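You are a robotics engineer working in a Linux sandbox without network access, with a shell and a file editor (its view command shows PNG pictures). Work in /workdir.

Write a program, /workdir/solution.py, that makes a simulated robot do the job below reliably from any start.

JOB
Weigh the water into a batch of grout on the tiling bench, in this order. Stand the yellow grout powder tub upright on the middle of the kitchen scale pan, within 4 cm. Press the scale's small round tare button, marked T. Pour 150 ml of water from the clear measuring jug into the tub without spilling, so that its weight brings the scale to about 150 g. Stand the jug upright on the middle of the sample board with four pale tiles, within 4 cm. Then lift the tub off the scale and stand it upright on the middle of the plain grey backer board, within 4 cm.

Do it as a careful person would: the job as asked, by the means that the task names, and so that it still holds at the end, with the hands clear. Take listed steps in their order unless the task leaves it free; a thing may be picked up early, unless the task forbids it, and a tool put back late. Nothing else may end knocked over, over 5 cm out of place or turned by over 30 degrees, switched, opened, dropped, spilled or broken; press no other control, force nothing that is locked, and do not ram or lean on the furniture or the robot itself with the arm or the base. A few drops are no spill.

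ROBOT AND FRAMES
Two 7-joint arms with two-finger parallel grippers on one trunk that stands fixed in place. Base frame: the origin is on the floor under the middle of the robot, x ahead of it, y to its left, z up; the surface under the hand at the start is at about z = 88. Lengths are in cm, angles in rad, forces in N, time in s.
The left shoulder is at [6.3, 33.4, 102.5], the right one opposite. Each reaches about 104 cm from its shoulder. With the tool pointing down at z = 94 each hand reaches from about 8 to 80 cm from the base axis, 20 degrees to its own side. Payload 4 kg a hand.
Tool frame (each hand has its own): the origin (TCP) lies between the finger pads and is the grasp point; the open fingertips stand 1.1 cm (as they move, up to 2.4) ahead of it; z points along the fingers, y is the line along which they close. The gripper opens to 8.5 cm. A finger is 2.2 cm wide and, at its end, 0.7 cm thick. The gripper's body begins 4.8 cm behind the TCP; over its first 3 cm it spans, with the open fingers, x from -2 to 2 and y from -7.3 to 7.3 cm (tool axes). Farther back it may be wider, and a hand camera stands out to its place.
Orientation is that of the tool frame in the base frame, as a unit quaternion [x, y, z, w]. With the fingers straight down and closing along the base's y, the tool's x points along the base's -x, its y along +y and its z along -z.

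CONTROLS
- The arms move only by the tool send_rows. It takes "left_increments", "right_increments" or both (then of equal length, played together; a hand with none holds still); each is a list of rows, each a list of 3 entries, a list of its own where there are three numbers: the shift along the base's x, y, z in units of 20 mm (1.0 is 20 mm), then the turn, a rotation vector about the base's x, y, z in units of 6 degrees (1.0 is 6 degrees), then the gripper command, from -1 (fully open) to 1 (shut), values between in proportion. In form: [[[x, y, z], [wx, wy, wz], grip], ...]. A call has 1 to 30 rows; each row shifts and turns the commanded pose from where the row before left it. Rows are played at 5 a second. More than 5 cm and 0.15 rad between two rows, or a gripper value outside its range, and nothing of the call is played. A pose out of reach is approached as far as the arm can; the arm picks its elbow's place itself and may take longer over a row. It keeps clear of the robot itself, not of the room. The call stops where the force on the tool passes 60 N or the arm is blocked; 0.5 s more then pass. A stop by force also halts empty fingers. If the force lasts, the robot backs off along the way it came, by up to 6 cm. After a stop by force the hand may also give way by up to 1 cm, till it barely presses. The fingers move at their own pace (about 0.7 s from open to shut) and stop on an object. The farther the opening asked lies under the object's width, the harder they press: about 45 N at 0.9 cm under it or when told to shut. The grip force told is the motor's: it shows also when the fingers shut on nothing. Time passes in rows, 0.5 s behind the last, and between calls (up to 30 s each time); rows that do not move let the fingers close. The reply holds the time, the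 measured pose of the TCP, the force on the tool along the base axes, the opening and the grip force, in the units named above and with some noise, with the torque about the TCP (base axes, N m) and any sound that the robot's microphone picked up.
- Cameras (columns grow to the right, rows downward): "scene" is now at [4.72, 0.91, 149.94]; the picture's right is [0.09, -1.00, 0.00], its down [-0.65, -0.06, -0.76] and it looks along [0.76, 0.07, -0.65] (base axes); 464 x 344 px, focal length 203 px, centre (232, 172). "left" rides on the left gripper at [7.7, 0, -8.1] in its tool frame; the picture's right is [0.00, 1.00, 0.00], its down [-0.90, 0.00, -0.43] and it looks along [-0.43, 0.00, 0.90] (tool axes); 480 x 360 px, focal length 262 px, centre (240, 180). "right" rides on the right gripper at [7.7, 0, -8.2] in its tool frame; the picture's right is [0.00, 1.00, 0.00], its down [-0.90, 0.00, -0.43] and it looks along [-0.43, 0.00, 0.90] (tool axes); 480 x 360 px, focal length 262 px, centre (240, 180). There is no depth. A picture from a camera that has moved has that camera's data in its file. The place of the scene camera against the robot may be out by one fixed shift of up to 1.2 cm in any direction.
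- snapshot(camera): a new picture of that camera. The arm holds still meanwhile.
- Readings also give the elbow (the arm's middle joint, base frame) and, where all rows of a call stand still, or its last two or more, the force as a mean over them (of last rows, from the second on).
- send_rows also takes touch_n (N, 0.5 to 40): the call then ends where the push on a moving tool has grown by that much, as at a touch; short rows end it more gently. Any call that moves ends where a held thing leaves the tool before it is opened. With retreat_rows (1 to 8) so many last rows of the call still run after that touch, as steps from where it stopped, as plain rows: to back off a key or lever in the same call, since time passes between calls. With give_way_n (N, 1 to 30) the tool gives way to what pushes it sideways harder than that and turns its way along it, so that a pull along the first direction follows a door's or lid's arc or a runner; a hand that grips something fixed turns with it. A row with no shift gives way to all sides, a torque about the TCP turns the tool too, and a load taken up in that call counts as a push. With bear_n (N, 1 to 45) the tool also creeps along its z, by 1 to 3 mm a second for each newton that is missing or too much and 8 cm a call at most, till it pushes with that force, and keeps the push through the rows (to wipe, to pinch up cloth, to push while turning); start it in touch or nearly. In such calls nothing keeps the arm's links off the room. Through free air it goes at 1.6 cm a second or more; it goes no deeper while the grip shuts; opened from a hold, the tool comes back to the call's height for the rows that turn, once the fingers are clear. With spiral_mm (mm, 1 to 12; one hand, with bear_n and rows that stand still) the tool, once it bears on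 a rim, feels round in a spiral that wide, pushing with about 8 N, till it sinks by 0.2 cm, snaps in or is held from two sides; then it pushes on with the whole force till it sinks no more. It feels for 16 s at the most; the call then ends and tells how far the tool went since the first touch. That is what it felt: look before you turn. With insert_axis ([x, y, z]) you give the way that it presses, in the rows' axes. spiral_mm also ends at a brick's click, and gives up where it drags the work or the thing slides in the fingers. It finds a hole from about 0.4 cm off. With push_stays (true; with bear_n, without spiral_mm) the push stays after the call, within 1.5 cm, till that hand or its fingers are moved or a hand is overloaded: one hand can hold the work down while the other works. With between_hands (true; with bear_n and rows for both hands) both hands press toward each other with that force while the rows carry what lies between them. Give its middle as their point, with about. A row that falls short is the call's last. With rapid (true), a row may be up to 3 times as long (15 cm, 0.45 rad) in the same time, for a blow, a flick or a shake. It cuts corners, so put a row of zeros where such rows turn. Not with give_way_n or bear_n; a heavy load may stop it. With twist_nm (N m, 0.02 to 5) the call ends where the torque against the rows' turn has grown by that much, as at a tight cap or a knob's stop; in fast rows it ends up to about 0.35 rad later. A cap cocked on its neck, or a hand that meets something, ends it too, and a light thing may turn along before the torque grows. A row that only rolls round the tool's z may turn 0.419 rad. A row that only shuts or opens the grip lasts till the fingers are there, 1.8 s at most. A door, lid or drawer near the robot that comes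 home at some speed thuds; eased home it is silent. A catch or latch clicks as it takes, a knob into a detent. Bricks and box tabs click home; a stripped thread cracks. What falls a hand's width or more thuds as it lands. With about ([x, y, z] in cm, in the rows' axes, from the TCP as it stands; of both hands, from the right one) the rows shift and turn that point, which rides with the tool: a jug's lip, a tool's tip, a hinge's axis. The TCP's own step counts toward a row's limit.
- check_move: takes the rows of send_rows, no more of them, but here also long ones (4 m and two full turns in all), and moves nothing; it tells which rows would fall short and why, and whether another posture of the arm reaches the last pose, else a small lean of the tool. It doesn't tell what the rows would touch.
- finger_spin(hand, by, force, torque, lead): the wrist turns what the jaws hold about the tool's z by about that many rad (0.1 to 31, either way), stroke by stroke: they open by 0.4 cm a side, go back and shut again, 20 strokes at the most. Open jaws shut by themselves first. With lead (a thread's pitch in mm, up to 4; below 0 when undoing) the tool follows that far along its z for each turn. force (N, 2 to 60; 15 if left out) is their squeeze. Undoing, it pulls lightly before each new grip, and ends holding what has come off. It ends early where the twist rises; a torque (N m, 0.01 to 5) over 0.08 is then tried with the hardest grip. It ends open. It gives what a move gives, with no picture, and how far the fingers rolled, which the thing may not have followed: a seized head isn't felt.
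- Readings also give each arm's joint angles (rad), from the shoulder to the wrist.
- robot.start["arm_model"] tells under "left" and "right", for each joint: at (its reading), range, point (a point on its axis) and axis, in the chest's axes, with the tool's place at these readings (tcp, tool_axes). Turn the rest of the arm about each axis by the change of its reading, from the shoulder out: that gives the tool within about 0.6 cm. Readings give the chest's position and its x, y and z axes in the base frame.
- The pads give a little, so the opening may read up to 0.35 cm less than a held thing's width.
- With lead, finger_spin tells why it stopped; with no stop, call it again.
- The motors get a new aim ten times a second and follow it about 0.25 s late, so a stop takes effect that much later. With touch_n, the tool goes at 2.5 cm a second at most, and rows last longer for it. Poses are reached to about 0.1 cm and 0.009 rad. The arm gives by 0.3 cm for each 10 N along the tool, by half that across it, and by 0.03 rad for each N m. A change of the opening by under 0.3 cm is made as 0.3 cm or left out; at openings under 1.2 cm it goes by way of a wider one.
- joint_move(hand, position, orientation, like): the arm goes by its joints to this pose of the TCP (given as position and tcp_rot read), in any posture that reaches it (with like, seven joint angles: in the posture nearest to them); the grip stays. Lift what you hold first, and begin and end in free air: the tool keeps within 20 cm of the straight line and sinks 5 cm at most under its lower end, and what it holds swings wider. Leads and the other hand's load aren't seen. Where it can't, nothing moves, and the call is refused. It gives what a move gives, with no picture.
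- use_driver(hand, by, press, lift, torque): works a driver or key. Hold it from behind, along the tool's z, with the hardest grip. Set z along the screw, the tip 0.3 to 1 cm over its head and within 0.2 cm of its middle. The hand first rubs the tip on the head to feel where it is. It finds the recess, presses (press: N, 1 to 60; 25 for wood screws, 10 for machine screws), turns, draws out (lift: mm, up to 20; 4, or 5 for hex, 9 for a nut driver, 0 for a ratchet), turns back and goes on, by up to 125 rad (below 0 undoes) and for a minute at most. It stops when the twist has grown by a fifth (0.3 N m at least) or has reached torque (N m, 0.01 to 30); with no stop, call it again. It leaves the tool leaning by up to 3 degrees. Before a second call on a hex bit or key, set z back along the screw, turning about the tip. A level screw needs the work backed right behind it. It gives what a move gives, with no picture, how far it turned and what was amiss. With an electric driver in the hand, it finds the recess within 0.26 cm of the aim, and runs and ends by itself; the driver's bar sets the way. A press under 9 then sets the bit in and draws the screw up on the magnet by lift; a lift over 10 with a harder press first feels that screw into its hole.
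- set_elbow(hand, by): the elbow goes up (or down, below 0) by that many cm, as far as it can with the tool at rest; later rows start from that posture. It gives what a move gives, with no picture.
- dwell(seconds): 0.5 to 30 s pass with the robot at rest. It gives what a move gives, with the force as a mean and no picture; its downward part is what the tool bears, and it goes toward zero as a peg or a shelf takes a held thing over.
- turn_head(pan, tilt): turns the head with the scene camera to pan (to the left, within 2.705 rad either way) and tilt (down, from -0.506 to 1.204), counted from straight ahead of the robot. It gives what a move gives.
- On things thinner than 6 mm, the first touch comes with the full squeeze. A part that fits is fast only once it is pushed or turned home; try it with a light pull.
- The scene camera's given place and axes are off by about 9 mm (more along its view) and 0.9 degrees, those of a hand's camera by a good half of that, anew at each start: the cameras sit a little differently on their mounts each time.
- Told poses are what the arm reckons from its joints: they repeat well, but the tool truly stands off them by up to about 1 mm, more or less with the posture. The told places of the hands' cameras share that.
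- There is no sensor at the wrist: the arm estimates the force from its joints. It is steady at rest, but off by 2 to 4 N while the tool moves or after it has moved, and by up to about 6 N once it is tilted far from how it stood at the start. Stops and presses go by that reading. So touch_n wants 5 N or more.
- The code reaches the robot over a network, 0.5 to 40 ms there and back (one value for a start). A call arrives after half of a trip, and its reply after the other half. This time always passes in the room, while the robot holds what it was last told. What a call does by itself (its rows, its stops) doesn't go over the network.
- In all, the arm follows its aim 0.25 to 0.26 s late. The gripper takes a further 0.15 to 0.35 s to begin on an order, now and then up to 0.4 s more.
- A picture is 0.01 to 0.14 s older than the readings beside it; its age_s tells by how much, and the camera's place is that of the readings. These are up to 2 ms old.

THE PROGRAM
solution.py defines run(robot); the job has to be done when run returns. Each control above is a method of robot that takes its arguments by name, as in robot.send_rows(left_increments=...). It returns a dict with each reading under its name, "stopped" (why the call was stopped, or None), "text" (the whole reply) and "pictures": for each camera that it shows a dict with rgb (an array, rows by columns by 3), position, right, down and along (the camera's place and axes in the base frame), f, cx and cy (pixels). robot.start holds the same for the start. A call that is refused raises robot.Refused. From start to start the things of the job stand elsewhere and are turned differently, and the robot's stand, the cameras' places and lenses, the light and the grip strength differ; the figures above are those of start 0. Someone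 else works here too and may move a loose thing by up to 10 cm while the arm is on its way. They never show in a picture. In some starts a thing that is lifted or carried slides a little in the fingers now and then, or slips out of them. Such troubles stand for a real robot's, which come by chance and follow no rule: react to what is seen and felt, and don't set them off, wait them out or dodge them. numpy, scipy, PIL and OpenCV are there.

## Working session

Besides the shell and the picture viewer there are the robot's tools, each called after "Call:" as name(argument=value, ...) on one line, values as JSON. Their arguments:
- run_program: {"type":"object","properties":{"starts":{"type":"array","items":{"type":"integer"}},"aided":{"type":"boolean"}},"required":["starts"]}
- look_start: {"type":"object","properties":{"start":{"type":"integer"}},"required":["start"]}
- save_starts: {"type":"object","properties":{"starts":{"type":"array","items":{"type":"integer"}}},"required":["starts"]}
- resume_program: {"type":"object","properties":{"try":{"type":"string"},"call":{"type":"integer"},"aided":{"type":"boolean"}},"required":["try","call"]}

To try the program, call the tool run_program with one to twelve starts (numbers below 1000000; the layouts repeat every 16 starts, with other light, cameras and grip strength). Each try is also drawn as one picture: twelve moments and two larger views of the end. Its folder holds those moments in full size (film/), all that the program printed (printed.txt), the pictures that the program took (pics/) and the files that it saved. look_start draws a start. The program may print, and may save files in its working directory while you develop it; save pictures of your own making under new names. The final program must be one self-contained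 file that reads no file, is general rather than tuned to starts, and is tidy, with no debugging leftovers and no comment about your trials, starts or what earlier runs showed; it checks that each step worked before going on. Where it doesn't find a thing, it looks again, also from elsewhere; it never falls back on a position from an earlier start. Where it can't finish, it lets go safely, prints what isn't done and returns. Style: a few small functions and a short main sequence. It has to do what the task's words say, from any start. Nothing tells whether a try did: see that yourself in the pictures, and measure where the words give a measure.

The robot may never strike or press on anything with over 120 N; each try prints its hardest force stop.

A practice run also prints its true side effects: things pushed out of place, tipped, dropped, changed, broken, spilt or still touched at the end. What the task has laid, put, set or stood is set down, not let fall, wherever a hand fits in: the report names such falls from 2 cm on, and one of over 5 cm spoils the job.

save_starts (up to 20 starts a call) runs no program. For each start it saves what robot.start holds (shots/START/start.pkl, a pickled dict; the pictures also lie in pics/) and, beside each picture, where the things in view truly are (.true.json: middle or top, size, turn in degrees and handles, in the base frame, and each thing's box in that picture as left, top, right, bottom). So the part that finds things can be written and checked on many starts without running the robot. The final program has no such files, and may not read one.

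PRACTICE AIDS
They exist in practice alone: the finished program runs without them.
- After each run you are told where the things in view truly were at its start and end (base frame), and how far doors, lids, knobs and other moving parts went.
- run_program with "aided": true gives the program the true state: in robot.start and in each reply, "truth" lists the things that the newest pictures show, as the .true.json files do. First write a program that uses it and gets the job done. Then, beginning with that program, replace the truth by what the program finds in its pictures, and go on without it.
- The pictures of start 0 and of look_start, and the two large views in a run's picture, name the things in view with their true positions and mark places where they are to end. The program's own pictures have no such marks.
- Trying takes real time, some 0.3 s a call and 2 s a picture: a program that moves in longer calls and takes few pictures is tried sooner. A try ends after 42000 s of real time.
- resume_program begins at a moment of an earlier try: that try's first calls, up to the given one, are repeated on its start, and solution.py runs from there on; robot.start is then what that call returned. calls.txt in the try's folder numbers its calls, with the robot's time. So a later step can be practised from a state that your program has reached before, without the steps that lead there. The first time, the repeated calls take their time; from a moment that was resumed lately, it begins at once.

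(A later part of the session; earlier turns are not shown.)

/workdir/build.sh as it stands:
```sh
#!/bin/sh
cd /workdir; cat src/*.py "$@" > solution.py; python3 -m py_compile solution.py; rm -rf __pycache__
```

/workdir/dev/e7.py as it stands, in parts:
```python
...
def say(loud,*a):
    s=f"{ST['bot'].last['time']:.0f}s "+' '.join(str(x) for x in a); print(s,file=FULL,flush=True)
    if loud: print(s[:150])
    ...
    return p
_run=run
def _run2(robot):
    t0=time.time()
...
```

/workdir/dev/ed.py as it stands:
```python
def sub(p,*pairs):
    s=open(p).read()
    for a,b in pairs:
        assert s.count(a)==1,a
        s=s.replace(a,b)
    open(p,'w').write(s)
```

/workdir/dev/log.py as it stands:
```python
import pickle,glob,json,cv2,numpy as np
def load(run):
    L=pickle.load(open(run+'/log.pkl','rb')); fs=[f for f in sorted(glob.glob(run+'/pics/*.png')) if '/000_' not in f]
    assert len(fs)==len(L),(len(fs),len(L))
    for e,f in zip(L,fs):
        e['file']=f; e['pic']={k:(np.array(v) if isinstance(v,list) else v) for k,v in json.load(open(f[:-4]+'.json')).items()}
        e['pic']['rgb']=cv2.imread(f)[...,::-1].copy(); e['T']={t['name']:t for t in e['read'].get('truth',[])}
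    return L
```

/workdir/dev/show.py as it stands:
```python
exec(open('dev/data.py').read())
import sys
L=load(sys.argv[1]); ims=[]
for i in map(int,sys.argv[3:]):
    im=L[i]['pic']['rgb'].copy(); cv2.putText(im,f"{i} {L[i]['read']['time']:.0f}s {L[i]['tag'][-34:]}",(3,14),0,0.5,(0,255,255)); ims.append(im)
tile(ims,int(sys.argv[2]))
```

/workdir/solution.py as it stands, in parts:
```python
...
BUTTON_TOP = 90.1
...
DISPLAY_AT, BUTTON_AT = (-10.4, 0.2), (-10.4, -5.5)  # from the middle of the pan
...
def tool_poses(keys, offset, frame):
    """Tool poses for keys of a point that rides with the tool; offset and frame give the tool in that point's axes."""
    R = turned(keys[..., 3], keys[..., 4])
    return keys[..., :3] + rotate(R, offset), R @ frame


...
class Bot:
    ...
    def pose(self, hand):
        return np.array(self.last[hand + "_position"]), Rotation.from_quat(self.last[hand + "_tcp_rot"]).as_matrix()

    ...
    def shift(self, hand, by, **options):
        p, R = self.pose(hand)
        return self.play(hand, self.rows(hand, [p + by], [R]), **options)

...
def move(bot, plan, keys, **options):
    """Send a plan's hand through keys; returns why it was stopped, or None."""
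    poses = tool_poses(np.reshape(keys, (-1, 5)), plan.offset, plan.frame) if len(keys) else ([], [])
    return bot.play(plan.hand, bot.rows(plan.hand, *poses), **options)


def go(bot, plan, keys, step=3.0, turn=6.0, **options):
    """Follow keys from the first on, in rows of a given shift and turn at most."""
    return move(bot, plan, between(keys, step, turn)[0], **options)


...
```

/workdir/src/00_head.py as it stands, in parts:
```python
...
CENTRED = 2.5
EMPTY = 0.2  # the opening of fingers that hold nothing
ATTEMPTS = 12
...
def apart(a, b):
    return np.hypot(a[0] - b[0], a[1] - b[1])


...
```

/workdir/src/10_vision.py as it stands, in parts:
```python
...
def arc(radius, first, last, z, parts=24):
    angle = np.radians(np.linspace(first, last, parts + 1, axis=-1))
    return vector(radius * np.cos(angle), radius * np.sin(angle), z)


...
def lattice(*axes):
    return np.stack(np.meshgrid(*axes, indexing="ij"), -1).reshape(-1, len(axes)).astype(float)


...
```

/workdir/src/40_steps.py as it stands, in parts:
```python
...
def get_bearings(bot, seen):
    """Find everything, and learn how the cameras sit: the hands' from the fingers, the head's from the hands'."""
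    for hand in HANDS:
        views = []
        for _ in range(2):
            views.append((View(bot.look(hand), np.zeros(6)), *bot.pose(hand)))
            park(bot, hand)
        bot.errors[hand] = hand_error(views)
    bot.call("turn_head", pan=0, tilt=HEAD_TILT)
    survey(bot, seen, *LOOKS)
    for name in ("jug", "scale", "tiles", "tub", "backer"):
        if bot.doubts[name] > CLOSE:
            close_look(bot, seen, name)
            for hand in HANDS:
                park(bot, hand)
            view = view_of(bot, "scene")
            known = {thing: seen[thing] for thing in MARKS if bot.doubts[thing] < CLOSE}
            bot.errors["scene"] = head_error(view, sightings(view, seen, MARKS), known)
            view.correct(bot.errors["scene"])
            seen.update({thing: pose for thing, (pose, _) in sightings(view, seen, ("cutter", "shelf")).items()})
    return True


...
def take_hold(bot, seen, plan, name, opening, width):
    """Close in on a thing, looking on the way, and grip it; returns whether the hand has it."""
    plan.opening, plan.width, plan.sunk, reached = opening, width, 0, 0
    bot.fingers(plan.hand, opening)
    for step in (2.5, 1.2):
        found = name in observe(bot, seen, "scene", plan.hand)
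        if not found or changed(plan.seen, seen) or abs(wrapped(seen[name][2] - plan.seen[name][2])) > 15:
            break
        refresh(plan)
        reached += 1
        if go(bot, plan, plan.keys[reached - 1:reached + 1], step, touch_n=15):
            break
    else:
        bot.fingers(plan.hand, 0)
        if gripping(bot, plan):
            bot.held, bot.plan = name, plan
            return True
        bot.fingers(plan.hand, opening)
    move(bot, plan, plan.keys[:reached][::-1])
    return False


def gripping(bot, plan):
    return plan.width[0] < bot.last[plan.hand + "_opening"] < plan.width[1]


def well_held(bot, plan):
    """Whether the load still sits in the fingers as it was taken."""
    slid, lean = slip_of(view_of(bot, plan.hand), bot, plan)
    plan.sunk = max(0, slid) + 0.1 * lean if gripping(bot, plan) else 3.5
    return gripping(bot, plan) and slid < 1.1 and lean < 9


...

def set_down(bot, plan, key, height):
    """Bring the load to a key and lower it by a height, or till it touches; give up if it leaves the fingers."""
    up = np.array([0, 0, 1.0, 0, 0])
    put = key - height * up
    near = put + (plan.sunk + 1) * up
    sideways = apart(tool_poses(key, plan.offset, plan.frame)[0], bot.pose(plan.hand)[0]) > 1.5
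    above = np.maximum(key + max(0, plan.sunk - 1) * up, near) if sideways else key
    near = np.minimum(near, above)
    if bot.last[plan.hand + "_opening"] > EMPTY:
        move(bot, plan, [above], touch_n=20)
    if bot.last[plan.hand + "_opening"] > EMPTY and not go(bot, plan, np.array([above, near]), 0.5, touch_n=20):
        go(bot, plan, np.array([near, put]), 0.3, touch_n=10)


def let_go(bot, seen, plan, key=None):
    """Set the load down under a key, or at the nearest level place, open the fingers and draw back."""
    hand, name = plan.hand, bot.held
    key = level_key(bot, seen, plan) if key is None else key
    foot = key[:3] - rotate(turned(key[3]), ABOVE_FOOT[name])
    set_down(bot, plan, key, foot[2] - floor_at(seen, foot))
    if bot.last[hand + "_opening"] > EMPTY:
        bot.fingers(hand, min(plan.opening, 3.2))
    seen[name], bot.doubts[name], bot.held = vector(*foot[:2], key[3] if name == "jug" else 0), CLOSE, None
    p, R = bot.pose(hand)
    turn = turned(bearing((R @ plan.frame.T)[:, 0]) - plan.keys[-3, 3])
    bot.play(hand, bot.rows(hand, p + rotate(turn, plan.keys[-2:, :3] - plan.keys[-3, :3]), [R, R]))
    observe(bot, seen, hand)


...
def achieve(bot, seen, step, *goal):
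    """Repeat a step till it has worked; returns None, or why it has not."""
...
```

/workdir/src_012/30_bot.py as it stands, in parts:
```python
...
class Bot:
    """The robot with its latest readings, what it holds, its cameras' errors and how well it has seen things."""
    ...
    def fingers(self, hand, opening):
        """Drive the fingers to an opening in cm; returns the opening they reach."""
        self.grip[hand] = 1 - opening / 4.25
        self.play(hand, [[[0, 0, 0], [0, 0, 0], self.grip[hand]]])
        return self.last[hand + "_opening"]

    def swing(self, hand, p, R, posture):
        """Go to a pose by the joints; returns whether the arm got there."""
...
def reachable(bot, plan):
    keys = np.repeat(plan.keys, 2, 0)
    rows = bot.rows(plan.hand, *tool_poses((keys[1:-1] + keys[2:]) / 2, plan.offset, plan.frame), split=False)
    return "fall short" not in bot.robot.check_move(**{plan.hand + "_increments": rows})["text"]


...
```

```bash
cd /workdir && python - <<'E'
exec(open('dev/data.py').read())
L=load('runs/013_start35'); last=None
for i in range(84,147):
    e=L[i]; T=e['T']; t=T.get('grout powder tub'); b=T.get('backer board')
    s=str({k:v for k,v in t.items() if k not in('name','box','size')} if t else None)+' '+str((b['centre'],b['yaw']) if b else '')
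    if s!=last and t and (b or i<91): print(i,round(e['read']['time']),e['cam'],s,e['read']['right_position'],e['read']['right_opening']); last=s
E
python dev/show.py runs/013_start35 4 86 88 89 90 94 99 103 132; awk '$2+0>=290 && $2+0<=303' runs/013_start35/calls.txt
```

```text
84 289 right {'centre': [47.4, -31.8, 98.9], 'yaw': 12.0, 'tilt': 2, 'foot_top_z': [92.6, 105.1]} ([74.0, -39.2, 88.6], 90.0) [42.07, -32.89, 103.29] 0.99
86 291 right {'centre': [55.0, -33.6, 98.7], 'yaw': 18.0, 'tilt': 5, 'foot_top_z': [92.1, 105.3]} ([74.0, -39.2, 88.6], 90.0) [49.62, -35.09, 103.14] 0.84
87 291 scene {'centre': [55.0, -33.6, 98.7], 'yaw': 18.0, 'tilt': 4, 'foot_top_z': [92.1, 105.3]} ([74.0, -39.2, 88.6], 90.0) [49.62, -35.09, 103.14] 0.84
88 293 right {'centre': [60.6, -34.5, 95.2], 'yaw': 32.0, 'tilt': 17, 'foot_top_z': [87.0, 103.3]} ([75.1, -39.1, 88.6], 89.0) [57.06, -37.21, 103.05] 0.84
89 302 right {'centre': [62.4, -34.5, 94.8], 'yaw': 65.0, 'tilt': 11, 'foot_top_z': [87.5, 102.2]} ([77.2, -39.2, 88.6], 86.0) [55.26, -29.62, 109.01] 3.16
95 345 scene {'centre': [62.3, -34.3, 94.8], 'yaw': 67.0, 'tilt': 11, 'foot_top_z': [87.5, 102.2]} ([77.2, -39.2, 88.6], 86.0) [36.04, -58.0, 125.96] 3.57
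100 371 scene {'centre': [62.2, -34.2, 94.8], 'yaw': 68.0, 'tilt': 11, 'foot_top_z': [87.5, 102.2]} ([77.2, -39.2, 88.6], 86.0) [35.98, -57.98, 125.99] 3.57
105 397 scene {'centre': [62.4, -34.2, 94.8], 'yaw': 69.0, 'tilt': 11, 'foot_top_z': [87.5, 102.2]} ([77.2, -39.2, 88.6], 86.0) [35.99, -57.96, 126.03] 3.57
110 424 scene {'centre': [62.4, -34.1, 94.8], 'yaw': 69.0, 'tilt': 11, 'foot_top_z': [87.5, 102.1]} ([77.2, -39.2, 88.6], 86.0) [35.94, -58.02, 125.99] 3.57
120 478 scene {'centre': [62.5, -34.1, 94.8], 'yaw': 69.0, 'tilt': 11, 'foot_top_z': [87.5, 102.1]} ([77.3, -39.2, 88.6], 86.0) [36.02, -57.98, 126.05] 3.57
125 503 scene {'centre': [61.7, -34.0, 94.0], 'yaw': 67.0, 'tilt': 0, 'foot_top_z': [88.0, 100.0]} ([77.4, -39.2, 88.6], 86.0) [35.97, -58.03, 126.02] 3.57
130 528 right {'centre': [61.7, -33.5, 98.8], 'yaw': 70.0, 'tilt': 2, 'foot_top_z': [92.6, 105.1]} ([77.4, -39.2, 88.6], 86.0) [58.48, -29.02, 103.56] 0.96
132 530 right {'centre': [71.8, -36.7, 95.3], 'yaw': 68.0, 'tilt': 1, 'foot_top_z': [89.1, 101.4]} ([77.4, -39.2, 88.6], 86.0) [68.51, -31.36, 103.57] 0.2
133 531 right {'centre': [71.9, -36.7, 95.2], 'yaw': 70.0, 'tilt': 0, 'foot_top_z': [89.2, 101.2]} ([77.4, -39.2, 88.6], 86.0) [68.48, -31.38, 103.57] 0.0
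134 546 scene {'centre': [71.9, -36.6, 95.2], 'yaw': 70.0, 'tilt': 0, 'foot_top_z': [89.2, 101.2]} ([77.4, -39.2, 88.6], 86.0) [36.02, -58.03, 126.01] 0.0
139 569 right {'centre': [71.8, -36.7, 98.9], 'yaw': 70.0, 'tilt': 2, 'foot_top_z': [92.7, 105.1]} ([77.4, -39.2, 88.6], 86.0) [67.91, -40.43, 103.47] 0.99
141 571 right {'centre': [73.5, -38.4, 98.6], 'yaw': 80.0, 'tilt': 1, 'foot_top_z': [92.4, 104.8]} ([77.4, -39.2, 88.6], 86.0) [70.32, -42.81, 103.1] 0.99
143 573 right {'centre': [76.6, -39.4, 98.2], 'yaw': 90.0, 'tilt': 1, 'foot_top_z': [92.1, 104.3]} ([77.4, -39.2, 88.6], 86.0) [74.34, -44.21, 102.79] 0.99
146 581 right {'centre': [76.8, -39.4, 95.2], 'yaw': 89.0, 'tilt': 0, 'foot_top_z': [89.2, 101.2]} ([77.4, -39.2, 88.6], 86.0) [61.98, -37.57, 105.93] 3.19
193 290.9 s send_rows
194 290.9 s snapshot
195 291.0 s snapshot
196 292.9 s send_rows
197 293.0 s snapshot
198 296.6 s send_rows
199 297.7 s send_rows
200 299.1 s send_rows
201 300.4 s send_rows
202 302.0 s send_rows
203 302.0 s snapshot
```

View /workdir/dev/m.png

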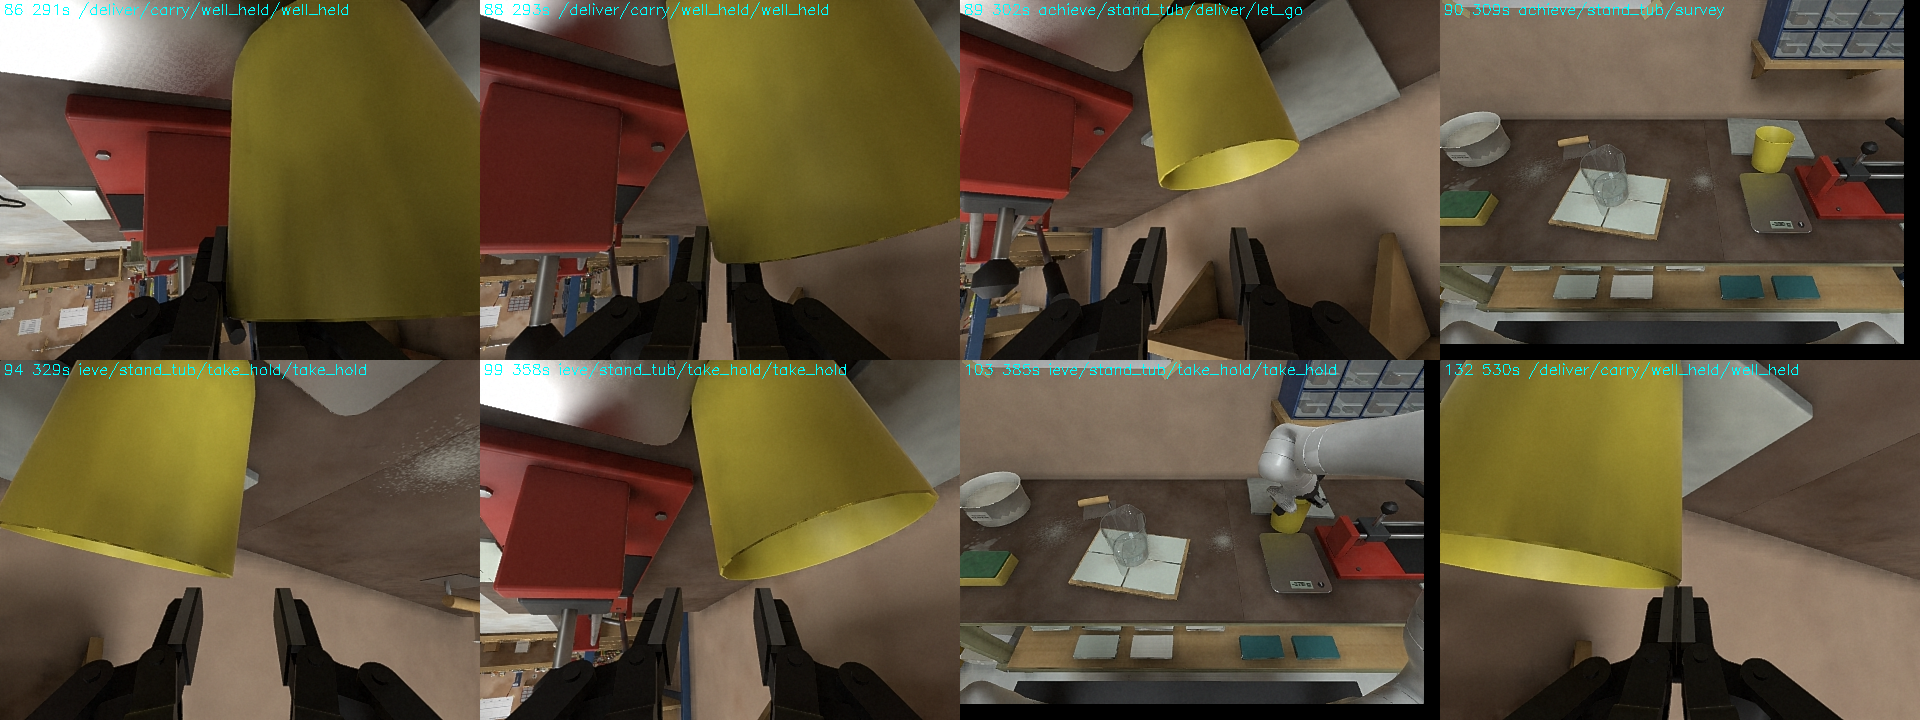

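```bash
cd /workdir && python - <<'E'
import pickle,glob,re,numpy as np
for run in sorted(glob.glob('runs/012_*')+glob.glob('runs/013_*')):
    L=pickle.load(open(run+'/log.pkl','rb')); H=[l for l in open(run+'/full.txt') if ' held ' in l and 'left the' not in l]; W=[e for e in L if 'well_held' in e['tag']]
    for h,e in zip(H,W):
        if e['held']!='tub': continue
        t=next((t for t in e['read']['truth'] if t['name']=='grout powder tub'),None)
        if not t: continue
        a=np.radians(t.get('tilt',0)); low=t['centre'][2]-6*np.cos(a)-4.75*np.sin(a)
        if 'False' in h or 92.8-low>1.5 and 'deliver' in h: print(run[5:],h[:42],'| true low',round(low,1),'tilt',t.get('tilt'),'centre',t['centre'])
E
grep -n "stopped in row" runs/013_start35/full.txt | head -3; python - <<'E'
import pickle
L=pickle.load(open('/workdir/runs/013_start35/log.pkl','rb'))
print([ (i,e['read']['right_position']) for i,e in enumerate(L) if i in (94,99,104,129)])
E
awk '$2+0>=328 && $2+0<=336' /workdir/runs/013_start35/calls.txt
```

```text
012_start44 413s held False tub sunk 1.9 op 0.64 nd_tu | true low 90.7 tilt 2 centre [55.7, -14.9, 96.9]
012_start50 93s held False tub sunk 3.5 op 0.0 nd_tub/ | true low 88.0 tilt 0 centre [65.1, -21.7, 94.0]
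012_start50 124s held False tub sunk 3.5 op 0.56 nd_tu | true low 91.3 tilt 3 centre [54.9, -32.3, 97.5]
012_start50 166s held False tub sunk 3.5 op 0.56 nd_tu | true low 91.6 tilt 5 centre [46.3, -35.8, 98.0]
013_start35 293s held False tub sunk 2.3 op 0.84 nd_tu | true low 88.1 tilt 17 centre [60.6, -34.5, 95.2]
013_start35 530s held False tub sunk 3.5 op 0.2 nd_tub | true low 89.2 tilt 1 centre [71.8, -36.7, 95.3]
93:333s send_rows stopped in row 5 (right hand): the force on the tool changed by as muc ub/take_hold/take_hold/go/move
100:363s send_rows stopped in row 6 (right hand): the force on the tool changed by as muc ub/take_hold/take_hold/go/move
109:390s send_rows stopped in row 6 (right hand): the force on the tool changed by as muc ub/take_hold/take_hold/go/move
[(94, [57.75, -30.36, 104.4]), (99, [56.68, -34.58, 105.36]), (104, [58.02, -36.01, 104.53]), (129, [56.87, -30.15, 104.73])]
213 329.1 s send_rows
214 329.1 s snapshot
215 329.8 s snapshot
216 333.4 s send_rows
217 334.9 s send_rows
218 335.6 s send_rows
```

```bash
cd /workdir && cat > dev/q.py <<'E'
exec(open('dev/ed.py').read())
s=open('src/40_steps.py').read(); a=s.index('def set_down'); b=s.index('def let_go')
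s=s[:a]+'''def set_down(bot, plan, key, height):
    """Bring the load to a key, clear of the boards even if it has slid, and lower it by a height or till it touches."""
    up = np.array([0, 0, 1.0, 0, 0])
    sideways = apart(tool_poses(key, plan.offset, plan.frame)[0], bot.pose(plan.hand)[0]) > 1.5
    rise = sideways * np.clip(1.5 * plan.sunk - 0.5, 0, 3)
    above, put = key + rise * up, key - height * up
    near = np.minimum(put + (plan.sunk + 1) * up, above)
    if rise > 0.5 and not empty(bot, plan):
        bot.shift(plan.hand, [0, 0, rise])
    if not empty(bot, plan):
        move(bot, plan, [above], touch_n=20)
    if not empty(bot, plan) and not go(bot, plan, np.array([above, near]), 0.5, touch_n=20):
        go(bot, plan, np.array([near, put]), 0.3, touch_n=10)


'''+s[b:]
open('src/40_steps.py','w').write(s)
sub('src/40_steps.py',
('''    if bot.last[hand + "_opening"] > EMPTY:
''','''    if not empty(bot, plan):
'''),
('''def well_held(''','''def empty(bot, plan):
    return bot.last[plan.hand + "_opening"] <= EMPTY


def well_held('''),
('''        if go(bot, plan, plan.keys[reached - 1:reached + 1], step, touch_n=15):
            break
''','''        if go(bot, plan, plan.keys[reached - 1:reached + 1], step, touch_n=15) and not settle_for(bot, plan):
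            break
'''),
('''def gripping(''','''def settle_for(bot, plan):
    """After a touch just short of the grip, as at a leaning tub, ease off and make that the grip; returns whether it did."""
    short = bot.pose(plan.hand)[0] - tool_poses(plan.keys[2], plan.offset, plan.frame)[0]
    back = plan.keys[1, :3] - plan.keys[2, :3]
    if np.linalg.norm(short) > 2.2:
        return False
    plan.keys[2, :3] += short + 0.5 * back / np.linalg.norm(back)
    return not move(bot, plan, plan.keys[2])


def gripping('''))
sub('dev/e7.py',("_run=run\n","""_settle=settle_for
def settle_for(bot,plan):
    k=plan.keys[2].copy(); ok=_settle(bot,plan); say(1,'settle',ok,plan.keys[2]-k,bot.pose(plan.hand)[0]-tool_poses(k,plan.offset,plan.frame)[0]); return ok
_run=run
"""))
E
python dev/q.py; printf '\n\n' >> src/00_head.py; ./build.sh dev/e7.py dev/nopour.py; python -c "import solution"; grep -n "^# -----" -B3 solution.py | head -5; sed -n 203,210p runs/013_start35/calls.txt
```

```text
82-    return height
83-
84-
85:# ---------------------------------------------------------------- seeing
--
203 302.0 s snapshot
204 304.0 s send_rows
205 305.1 s send_rows
206 309.4 s joint_move
207 309.4 s snapshot
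208 321.6 s joint_move
209 321.7 s check_move
210 322.6 s send_rows
```

Call:
resume_program(try="013_start35", call=207, aided=true)

```text
start 35: the program ran to its end; ended at 1274 s after 480 calls; force stops 0; side effects: none; picture: runs/014_start35/film.png
truly, at the start (base frame, cm): grout powder tub middle [80.3, 3.2, 94.0], turned 90.0 degrees; kitchen scale pan top [47.4, -32.2, 89.8], turned -90.0 degrees; kitchen scale tare button middle [37.0, -37.7, 89.9], slid to -0.0 (shut 0.0, open 0.2); measuring jug middle [37.4, -14.1, 95.2], turned -176.0 degrees; tiled sample board middle [46.2, 16.8, 89.0], turned 81.0 degrees; backer board middle [74.0, -39.2, 88.6], turned 90.0 degrees; grout sponge middle [42.0, 60.0, 90.5]; adhesive tub middle [69.6, 70.0, 93.3], turned -90.0 degrees; kitchen scale middle [45.6, -32.2, 88.9], turned -90.0 degrees; tile snapper carriage middle [49.6, -53.0, 100.6], slid to 0.0 (shut 0.0, open 34.5); notched trowel middle [69.6, 33.8, 91.0], turned 105.0 degrees
truly, at the end (base frame, cm): grout powder tub middle [47.4, -32.3, 95.8], turned 91.0 degrees; kitchen scale tare button middle [37.0, -37.7, 89.9], slid to -0.0 (shut 0.0, open 0.2); measuring jug middle [46.0, 6.7, 97.2], turned 178.0 degrees; tiled sample board middle [46.2, 16.8, 89.0], turned 81.0 degrees; backer board middle [77.6, -39.2, 88.6], turned 85.0 degrees; tile snapper carriage middle [49.6, -53.0, 100.6], slid to 0.0 (shut 0.0, open 34.5); tile snapper lever middle [56.1, -72.2, 103.5], turned to -0.0 degrees (shut 0.0, open 32.0); scoring wheel middle [49.6, -53.0, 94.4], slid to -0.0 (shut 0.0, open 0.6); grout sponge middle [42.0, 60.0, 90.5]; corner fixing block middle [76.1, -54.8, 129.5], turned -91.0 degrees; corner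 fixing block middle [76.1, -54.8, 122.2], turned -90.0 degrees; lever connector middle [76.7, -62.6, 129.0], turned -1.0 degrees; lever connector middle [76.7, -62.6, 121.7], turned -2.0 degrees; lever connector middle [76.7, -66.4, 121.7], turned -2.0 degrees; marked tile middle [33.1, -77.0, 88.4], turned 90.0 degrees; lever connector middle [76.7, -47.0, 129.0], turned 1.0 degrees
truly, parts that move: kitchen scale tare button slides from 0 (shut) to 2 (open) mm: -0 at the start, -0 to 1.3 on the way, -0 at the end; tile snapper carriage slides from 0 (shut) to 345 (open) mm: 0 at the start, 0 to 0 on the way, 0 at the end; scoring wheel slides from 0 (shut) to 6 (open) mm: -0 at the start, -0 to -0 on the way, -0 at the end; bottom left bits cabinet drawer slides from 0 (shut) to 125 (open) mm: 0 at the start, 0 to 0 on the way, 0 at the end; third left bits cabinet drawer slides from 0 (shut) to 125 (open) mm: 0 at the start, 0 to 0 on the way, 0 at the end; bottom second bits cabinet drawer slides from 0 (shut) to 125 (open) mm: 0 at the start, 0 to 0 on the way, 0 at the end; tile snapper lever turns from 0 (shut) to 32 (open) degrees: -0 at the start, -0 to -0 on the way, -0 at the end; third second bits cabinet drawer slides from 0 (shut) to 125 (open) mm: 0 at the start, 0 to 0 on the way, 0 at the end
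held
561s WRONG jug [ 1.3 -1.  -1. ] left d_water/grip_jug/take_hold/take_hold
570s take False jug left safety 3.5 op 2.81 f 0
593s moved tiles [-1.9  0.9  0.6] right dd_water/grip_jug/close_look/inspect
621s WRONG jug [ 1.5 -0.6  2. ] left d_water/grip_jug/take_hold/take_hold
629s WRONG jug [ 1.5 -0.7 -1.7] left d_water/grip_jug/take_hold/take_hold
629s WRONG tiles [ 2.  -0.5 -3.6] left d_water/grip_jug/take_hold/take_hold
638s take False jug left safety 2.6 op 2.81 f 0
653s moved tiles [-1.7  1.1  3.8] scene achieve/add_water/stand_tub/survey
683s WRONG tiles [ 0.1  1.6 -0.4] left rip_jug/turn_jug/take_hold/take_hold
749s WRONG jug [ 1.2 -0.9 -0. ] left d_water/grip_jug/take_hold/take_hold
758s take False jug left safety 3.5 op 2.81 f 0
808s WRONG tub [ 1.4 -2.2  0. ] left d_water/grip_jug/take_hold/take_hold
808s moved tub [ 0.7 -2.4  0. ] left d_water/grip_jug/take_hold/take_hold
808s WRONG jug [ 1.4 -0.6  2.4] left d_water/grip_jug/take_hold/take_hold
815s moved tub [-0.1  2.1  0. ] scene d_water/grip_jug/take_hold/take_hold
815s WRONG jug [ 1.4 -0.6  0.5] left d_water/grip_jug/take_hold/take_hold
824s take False jug left safety 3.2 op 2.81 f 0
882s WRONG jug [ 1.6 -0.3 -1.5] left d_water/grip_jug/take_hold/take_hold
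891s take False jug left safety 2.1 op 2.81 f 0
935s WRONG tiles [-0.4  1.5  0.9] left rip_jug/turn_jug/take_hold/take_hold
940s WRONG tiles [-0.6  1.6  0.3] left rip_jug/turn_jug/take_hold/take_hold
996s moved tub [ 1.4 -2.2  0. ] left d_water/grip_jug/take_hold/take_hold
1013s held False jug sunk 0.9 op 0.99 ieve/add_water/carry/well_held
1024s moved jug [ 1.2 -1.7  2.5] left achieve/add_water/deliver/let_go
1076s WRONG tub [ 1.3 -1.4  0. ] left d_water/grip_jug/take_hold/take_hold
1076s moved tub [ 1.7 -1.9  0. ] left d_water/grip_jug/take_hold/take_hold
1092s take False jug left safety 3.0 op 2.81 f 0
1133s held False tub sunk 1.1 op 0.75 nd_tub/deliver/carry/well_held
1237s WRONG tub [ 0.8 -1.9  0. ] left d_water/grip_jug/take_hold/take_hold
1237s moved tub [ 0.2 -2.2  0. ] left d_water/grip_jug/take_hold/take_hold
1251s held False jug sunk 1.0 op 0.99 add_water/lift/carry/well_held
1258s WRONG jug [ 1.3 -0.9  2. ] left achieve/add_water/deliver/let_go
1258s moved jug [ 1.5 -2.6  0.1] left achieve/add_water/deliver/let_go
Could not pour the water: it is not seen to be done. Not done: pour the water; stand the jug on the sample board; stand the tub on the backer board; leave the jug on the sample board

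1274s end 141 pics 2529 s real
```

```bash
cd /workdir && python - <<'E'
import pickle,numpy as np
np.set_printoptions(precision=2,suppress=True)
for r in('013_start35','014_start35'):
    L=pickle.load(open(f'runs/{r}/log.pkl','rb'))
    print(r,'openings',L[0]['read']['left_opening'],L[0]['read']['right_opening'],L[-1]['errors'])
E
grep -n "settle\|take \|held False\|stopped in" runs/014_start35/full.txt | cut -c1-170 | head -24
```

```text
013_start35 openings 8.53 8.53 {'scene': array([ 0.94, -0.18,  0.21, -0.74, -0.2 , -0.11]), 'left': array([ 0.38, -0.06,  0.39,  0.  ,  0.  ,  0.  ]), 'right': array([ 0.11, -0.6 , -0.23,  0.  ,  0.  ,  0.  ])}
014_start35 openings 2.81 3.16 {'scene': array([ 0.4 , -0.54,  0.17, -0.79, -0.24,  0.77]), 'left': array([-0.77, -0.78,  0.37,  0.  ,  0.  ,  0.  ]), 'right': array([-0.35, -1.08,  0.27,  0.  ,  0.  ,  0.  ])}
12:395s take True tub right safety 5.3 op 1.04 f 42
15:398s held False tub sunk 1.1 op 0.99 nd_tub/deliver/carry/well_held
22:436s send_rows stopped in row 4 (left hand): the force on the tool changed by as much ub/take_hold/take_hold/go/move
23:436s settle False [0. 0. 0. 0. 0.] [0.2 1.  4.7]
24:437s take False tub left safety 6.0 op 3.57 f 0
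30:465s take True tub right safety 5.5 op 0.72 f 42
33:468s held False tub sunk 1.5 op 0.72 nd_tub/deliver/carry/well_held
49:570s take False jug left safety 3.5 op 2.81 f 0
62:638s take False jug left safety 2.6 op 2.81 f 0
72:695s take True jug left safety 6.0 op 2.2 f 42
82:758s take False jug left safety 3.5 op 2.81 f 0
96:824s take False jug left safety 3.2 op 2.81 f 0
106:891s take False jug left safety 2.1 op 2.81 f 0
116:946s take True jug left safety 5.3 op 2.2 f 42
126:1010s take True jug left safety 3.4 op 0.99 f 41
129:1013s held False jug sunk 0.9 op 0.99 ieve/add_water/carry/well_held
142:1092s take False jug left safety 3.0 op 2.81 f 0
148:1130s take True tub right safety 5.9 op 0.81 f 42
151:1133s held False tub sunk 1.1 op 0.75 nd_tub/deliver/carry/well_held
160:1189s take True jug left safety 6.0 op 2.2 f 42
171:1250s take True jug left safety 3.3 op 0.99 f 42
172:1251s held False jug sunk 1.0 op 0.99 add_water/lift/carry/well_held
```

```bash
cd /workdir && cat > dev/q.py <<'E'
exec(open('dev/ed.py').read())
sub('src/40_steps.py',('''        views = []
''','''        views = []
        bot.fingers(hand, OPEN)
'''))
sub('src/00_head.py',('EMPTY = 0.2  # the opening of fingers that hold nothing','OPEN, EMPTY = 8.5, 0.2  # the widest opening of the fingers, and that of shut ones which hold nothing'))
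E
python dev/q.py; cat > dev/lean.py <<'E'

def _run(robot):
    bot,seen=Bot(robot),{}; get_bearings(bot,seen); print(bot.errors['right'])
    print(achieve(bot,seen,stand_tub,'backer'))
E
./build.sh dev/e7.py dev/nopour.py dev/lean.py; python -c "import solution"
```

```text
(no output)
```

Call:
resume_program(try="013_start35", call=207, aided=true)

```text
start 35: the program ran to its end; ended at 466 s after 92 calls; force stops 0; side effects: none; picture: runs/015_start35/film.png
truly, at the start (base frame, cm): grout powder tub middle [80.3, 3.2, 94.0], turned 90.0 degrees; kitchen scale pan top [47.4, -32.2, 89.8], turned -90.0 degrees; kitchen scale tare button middle [37.0, -37.7, 89.9], slid to -0.0 (shut 0.0, open 0.2); measuring jug middle [37.4, -14.1, 95.2], turned -176.0 degrees; tiled sample board middle [46.2, 16.8, 89.0], turned 81.0 degrees; backer board middle [74.0, -39.2, 88.6], turned 90.0 degrees; grout sponge middle [42.0, 60.0, 90.5]; adhesive tub middle [69.6, 70.0, 93.3], turned -90.0 degrees; kitchen scale middle [45.6, -32.2, 88.9], turned -90.0 degrees; tile snapper carriage middle [49.6, -53.0, 100.6], slid to 0.0 (shut 0.0, open 34.5); notched trowel middle [69.6, 33.8, 91.0], turned 105.0 degrees
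truly, at the end (base frame, cm): grout powder tub middle [76.3, -39.1, 95.2], turned 93.0 degrees; kitchen scale pan top [47.4, -32.2, 89.8], turned -90.0 degrees; kitchen scale tare button middle [37.0, -37.7, 89.9], slid to -0.0 (shut 0.0, open 0.2); measuring jug middle [45.8, 17.0, 97.2], turned -179.0 degrees; tiled sample board middle [46.2, 16.8, 89.0], turned 81.0 degrees; backer board middle [77.7, -39.2, 88.6], turned 85.0 degrees; tile snapper carriage middle [49.6, -53.0, 100.6], slid to 0.0 (shut 0.0, open 34.5); tile snapper lever middle [56.1, -72.2, 103.5], turned to -0.0 degrees (shut 0.0, open 32.0); scoring wheel middle [49.6, -53.0, 94.4], slid to -0.0 (shut 0.0, open 0.6); grout sponge middle [42.0, 60.0, 90.5]; corner fixing block middle [76.1, -54.8, 129.5], turned -91.0 degrees; corner fixing block middle [76.1, -54.8, 122.2], turned -90.0 degrees; lever connector middle [76.7, -62.6, 129.0], turned -1.0 degrees; lever connector middle [76.7, -66.4, 121.7], turned -2.0 degrees; marked tile middle [33.1, -77.0, 88.4], turned 90.0 degrees; lever connector middle [76.7, -47.0, 129.0], turned 1.0 degrees
truly, parts that move: kitchen scale tare button slides from 0 (shut) to 2 (open) mm: -0 at the start, -0 to -0 on the way, -0 at the end; tile snapper carriage slides from 0 (shut) to 345 (open) mm: 0 at the start, 0 to 0 on the way, 0 at the end; tile snapper lever turns from 0 (shut) to 32 (open) degrees: -0 at the start, -0 to -0 on the way, -0 at the end; scoring wheel slides from 0 (shut) to 6 (open) mm: -0 at the start, -0 to -0 on the way, -0 at the end; bottom left bits cabinet drawer slides from 0 (shut) to 125 (open) mm: 0 at the start, 0 to 0 on the way, 0 at the end; third left bits cabinet drawer slides from 0 (shut) to 125 (open) mm: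 0 at the start, 0 to 0 on the way, 0 at the end; bottom second bits cabinet drawer slides from 0 (shut) to 125 (open) mm: 0 at the start, 0 to 0 on the way, 0 at the end; third second bits cabinet drawer slides from 0 (shut) to 125 (open) mm: 0 at the start, 0 to 0 on the way, 0 at the end
[ 0.1 -0.6 -0.2  0.   0.   0. ]
401s send_rows stopped in row 6 (right hand): the force on the tool changed by as muc ub/take_hold/take_hold/go/move
401s settle True [-0.2  0.4  2.   0.   0. ] [-0.4  0.6  1.8]
404s held False tub sunk 1.2 op 0.96 stand_tub/lift/carry/well_held
None

466s end 32 pics 405 s real
```

```bash
cd /workdir && ./build.sh && cat src/15_read.py && python - <<'E'
import ast,re,collections
s=open('solution.py').read(); t=ast.parse(s)
names=[]
for n in t.body:
    if isinstance(n,(ast.FunctionDef,ast.ClassDef)):
        names.append(n.name)
        if isinstance(n,ast.ClassDef): names+=[m.name for m in n.body if isinstance(m,ast.FunctionDef)]
    elif isinstance(n,ast.Assign): names+=[x.id for tg in n.targets for x in ast.walk(tg) if isinstance(x,ast.Name)]
    elif isinstance(n,(ast.Import,ast.ImportFrom)): names+=[a.asname or a.name for a in n.names]
print('unused',[n for n in names if len(re.findall(r'\b'+n+r'\b',s))<2],'dups',[k for k,v in collections.Counter(names).items() if v>1])
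for f in ast.walk(t):
    if isinstance(f,ast.FunctionDef):
        st={x.id for x in ast.walk(f) if isinstance(x,ast.Name) and isinstance(x.ctx,ast.Store)}|{a.arg for a in f.args.args}
        ld={x.id for x in ast.walk(f) if isinstance(x,ast.Name) and isinstance(x.ctx,ast.Load)}
        if st-ld-{'_','self'}: print(f.name,st-ld-{'_','self'})
print(len(s.splitlines()),'lines; longest',max(map(len,s.splitlines())),'; over 120:',sum(len(l)>120 for l in s.splitlines()))
print(re.findall(r'.*(?:print\(|open\(|truth|trial\b|start \d).*',s))
E
```

```text
# The display's digits, its "g" and its minus, side by side.
GLYPHS = np.array([[".:+#".find(mark) for mark in row.replace(" ", "")] for row in (
    "........ ........ ........ ........ ........ ........ ........ ........ ........ ........ ...:.... ........",
    "..++#+.. ..:++:.. .:++#+:. .:+##+:. ....+#:. .++++++. ..:+#+:. :++++++: .:++++:. .:++#+.. .+##++#+ ........",
    ".+#::#+. .++##:.. .##::#+. .##::##. ...:##:. .#+::::. .+#+:#+. .::::+#: .#+::+#. .+#::#+. :#+..+#+ ........",
    ".#+..+#. .:.+#:.. :+:..+#. .::..+#: ..:++#:. .#+..... .#+..... .....++. :#+..+#: :#:..+#. :#:..:#+ ........",
    ":#:..:#: ...+#:.. .....+#. .....++. ..+::#:. .#+:::.. :#:..... ....:#:. .++..++. :#:..:#: :#:..:#+ ........",
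    ":#:..:#: ...+#:.. ....+#:. ...+#+:. .:+.:#:. :#####+. :##+##+. ...:#+.. ..####:. :#+..+#: :#:..:#+ ........",
    ":#:..:#: ...+#:.. ...+#+.. ...:+#:. :+:.:#:. .::..+#: :#+..+#: ...+#... .++::++. .+#++##: :#+..+#+ ...:++:.",
    ":#:..:#: ...+#:.. ..+#:... .....+#: +#::+#+: .....:#+ :#:..:#: ..:#+... :#:..:#: ..::.:#: .+##++#+ ...+##+.",
    ".#+..+#. ...+#:.. .+#:.... :+:..:#: +++++##+ .::..:#: .#+..:#: ..:#:... :#:..:#+ .....+#. .....:#+ ........",
    ".+#::#+. .::+#+:. :##::::. :##::##: ....:#:. :##::##: .+#::##. ..+#:... :#+::+#: .+#::#+. .+:..+#: ........",
    "..+##+.. .++++++: :++++++: .:+##+:. ....:+:. .:+##+:. ..+##+:. ..++:... .:++++:. .:+#++.. .:#++#+. ........",
    "........ ........ ........ ........ ........ ........ ........ ........ ........ ........ ...::... ........",
)]).reshape(12, 12, 8).transpose(1, 0, 2).reshape(12, -1)


def normalised(rows):
    rows = rows - rows.mean(-1, keepdims=True)
    return rows / (np.linalg.norm(rows, axis=-1, keepdims=True) + 1e-6)


def weight(view, seen):
    """The grams on the scale's display, or None if it can't be read."""
    def likeness(right, down, size):
        cell = (lattice(range(12), range(8)) - [5.5, 3.5]) / 8 + [down, right]
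        spots = DISPLAY_AT - size * cell + lattice(*[np.arange(-0.24, 0.25, 0.06)] * 2)[:, None]
        ink = -np.exp(view.sample(view.light, view.pixels(placed(pose, spots, TOPS["scale"]))[0]))
        return (normalised(ink) @ normalised(GLYPHS).T).max(0)

    pose = climb(lambda poses, slack: view.match(scale_model, poses * [1, 1, 0], turned(poses[:, 2]), slack)[0],
                 seen["scale"], (1.2, 1.2, 3), 1.5)
    readings = []
    for sign, count, size in ((1, 1, 1.235), (1, 2, 1.235), (1, 3, 1.148), (-1, 1, 1.235)):
        first = 0.3 * (sign < 0) - count / 2 - 0.33
        digits = np.array([likeness(first + place, -0.18, size)[:10] for place in range(count)])
        minus = likeness(first - 0.9, -0.18, size)[11] if sign < 0 else 1
        sureness = min(minus, *digits.max(1), likeness(first + count + 0.55, 0.15, size)[10])
        readings.append((sureness, sign * int("".join(map(str, digits.argmax(1))))))
    sureness, grams = max(readings)
    return grams if sureness > 0.7 else None
unused ['run'] dups ['__init__', 'balls']
scale_model {'eye'}
tiles_model {'eye'}
backer_model {'eye'}
cutter_model {'eye'}
shelf_model {'eye'}
open_fingers_model {'eye'}
rate {'slack'}
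propose {'hand'}
propose {'hand'}
propose {'hand'}
1237 lines; longest 129 ; over 120: 6
['        print(f"The scale shows {grams} g" + (", which is too much." if grams > 1.1 * WATER else "."))', '            print(f"Could not {what}: {why}. Not done:", "; ".join(each[0] for each in steps[index:]))']
```

```bash
cd /workdir && grep -n '.\{121,\}' src/*.py
```

```text
src/10_vision.py:57:    return [("green", 4, display), ("line", 2, display), ("line", 4, arc(0.92, 0, 360, BUTTON_TOP, 10) + [*BUTTON_AT, 0]),
src/10_vision.py:219:            link = np.vstack([lattice((-1.4, 2), (half - 0.2, half + 2.6), [tip - 4.6]), lattice((-1.4, 2), (0.5, 7.5), [-7.5])])
src/30_bot.py:98:            if bot.swing(plan.hand, *tool_poses(plan.keys[0], plan.offset, plan.frame), plan.posture) and reachable(bot, plan):
src/40_steps.py:18:    found = inspect(bot, seen, vector(60, 20 * HANDS[hand], BENCH), [hand], yaws=(-20, 20), leans=(20, 30), distances=(52, 60))
src/40_steps.py:110:    """After a touch just short of the grip, as at a leaning tub, ease off and make that the grip; returns whether it did."""
src/40_steps.py:243:    """Tilt on, the slower the less is missing, till the water on its way makes up the weight; returns whether it did."""
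```

```bash
cd /workdir && cat > dev/q.py <<'E'
exec(open('dev/ed.py').read())
sub('src/10_vision.py',
('''    return [("green", 4, display), ("line", 2, display), ("line", 4, arc(0.92, 0, 360, BUTTON_TOP, 10) + [*BUTTON_AT, 0]),
''','''    button = arc(0.92, 0, 360, BUTTON_TOP, 10) + [*BUTTON_AT, 0]
    return [("green", 4, display), ("line", 2, display), ("line", 4, button),
'''),
('''[tip - 4.6]), lattice((-1.4, 2), (0.5, 7.5), [-7.5])])''','''[tip - 4.6]),
                              lattice((-1.4, 2), (0.5, 7.5), [-7.5])])'''))
sub('src/30_bot.py',
('''            if bot.swing(plan.hand, *tool_poses(plan.keys[0], plan.offset, plan.frame), plan.posture) and reachable(bot, plan):
''','''            p, R = tool_poses(plan.keys[0], plan.offset, plan.frame)
            if bot.swing(plan.hand, p, R, plan.posture) and reachable(bot, plan):
'''))
sub('src/40_steps.py',
('''[hand], yaws=(-20, 20), leans=(20, 30), distances=(52, 60))''','''[hand],
                    yaws=(-20, 20), leans=(20, 30), distances=(52, 60))'''),
('After a touch just short of the grip, as at a leaning tub, ease off and make that the grip; returns whether it did.','After a touch just short of the grip, as at a leaning tub, ease off and grip there; returns whether it may.'),
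('Tilt on, the slower the less is missing, till the water on its way makes up the weight; returns whether it did.','Tilt on, ever more slowly, till the water on its way makes up the weight; returns whether it did.'))
E
python dev/q.py && ./build.sh && python -c "import solution" && cp solution.py final_v1.py && md5sum solution.py
```

```text
22427be747561df3287d9f663037db33  solution.py
```

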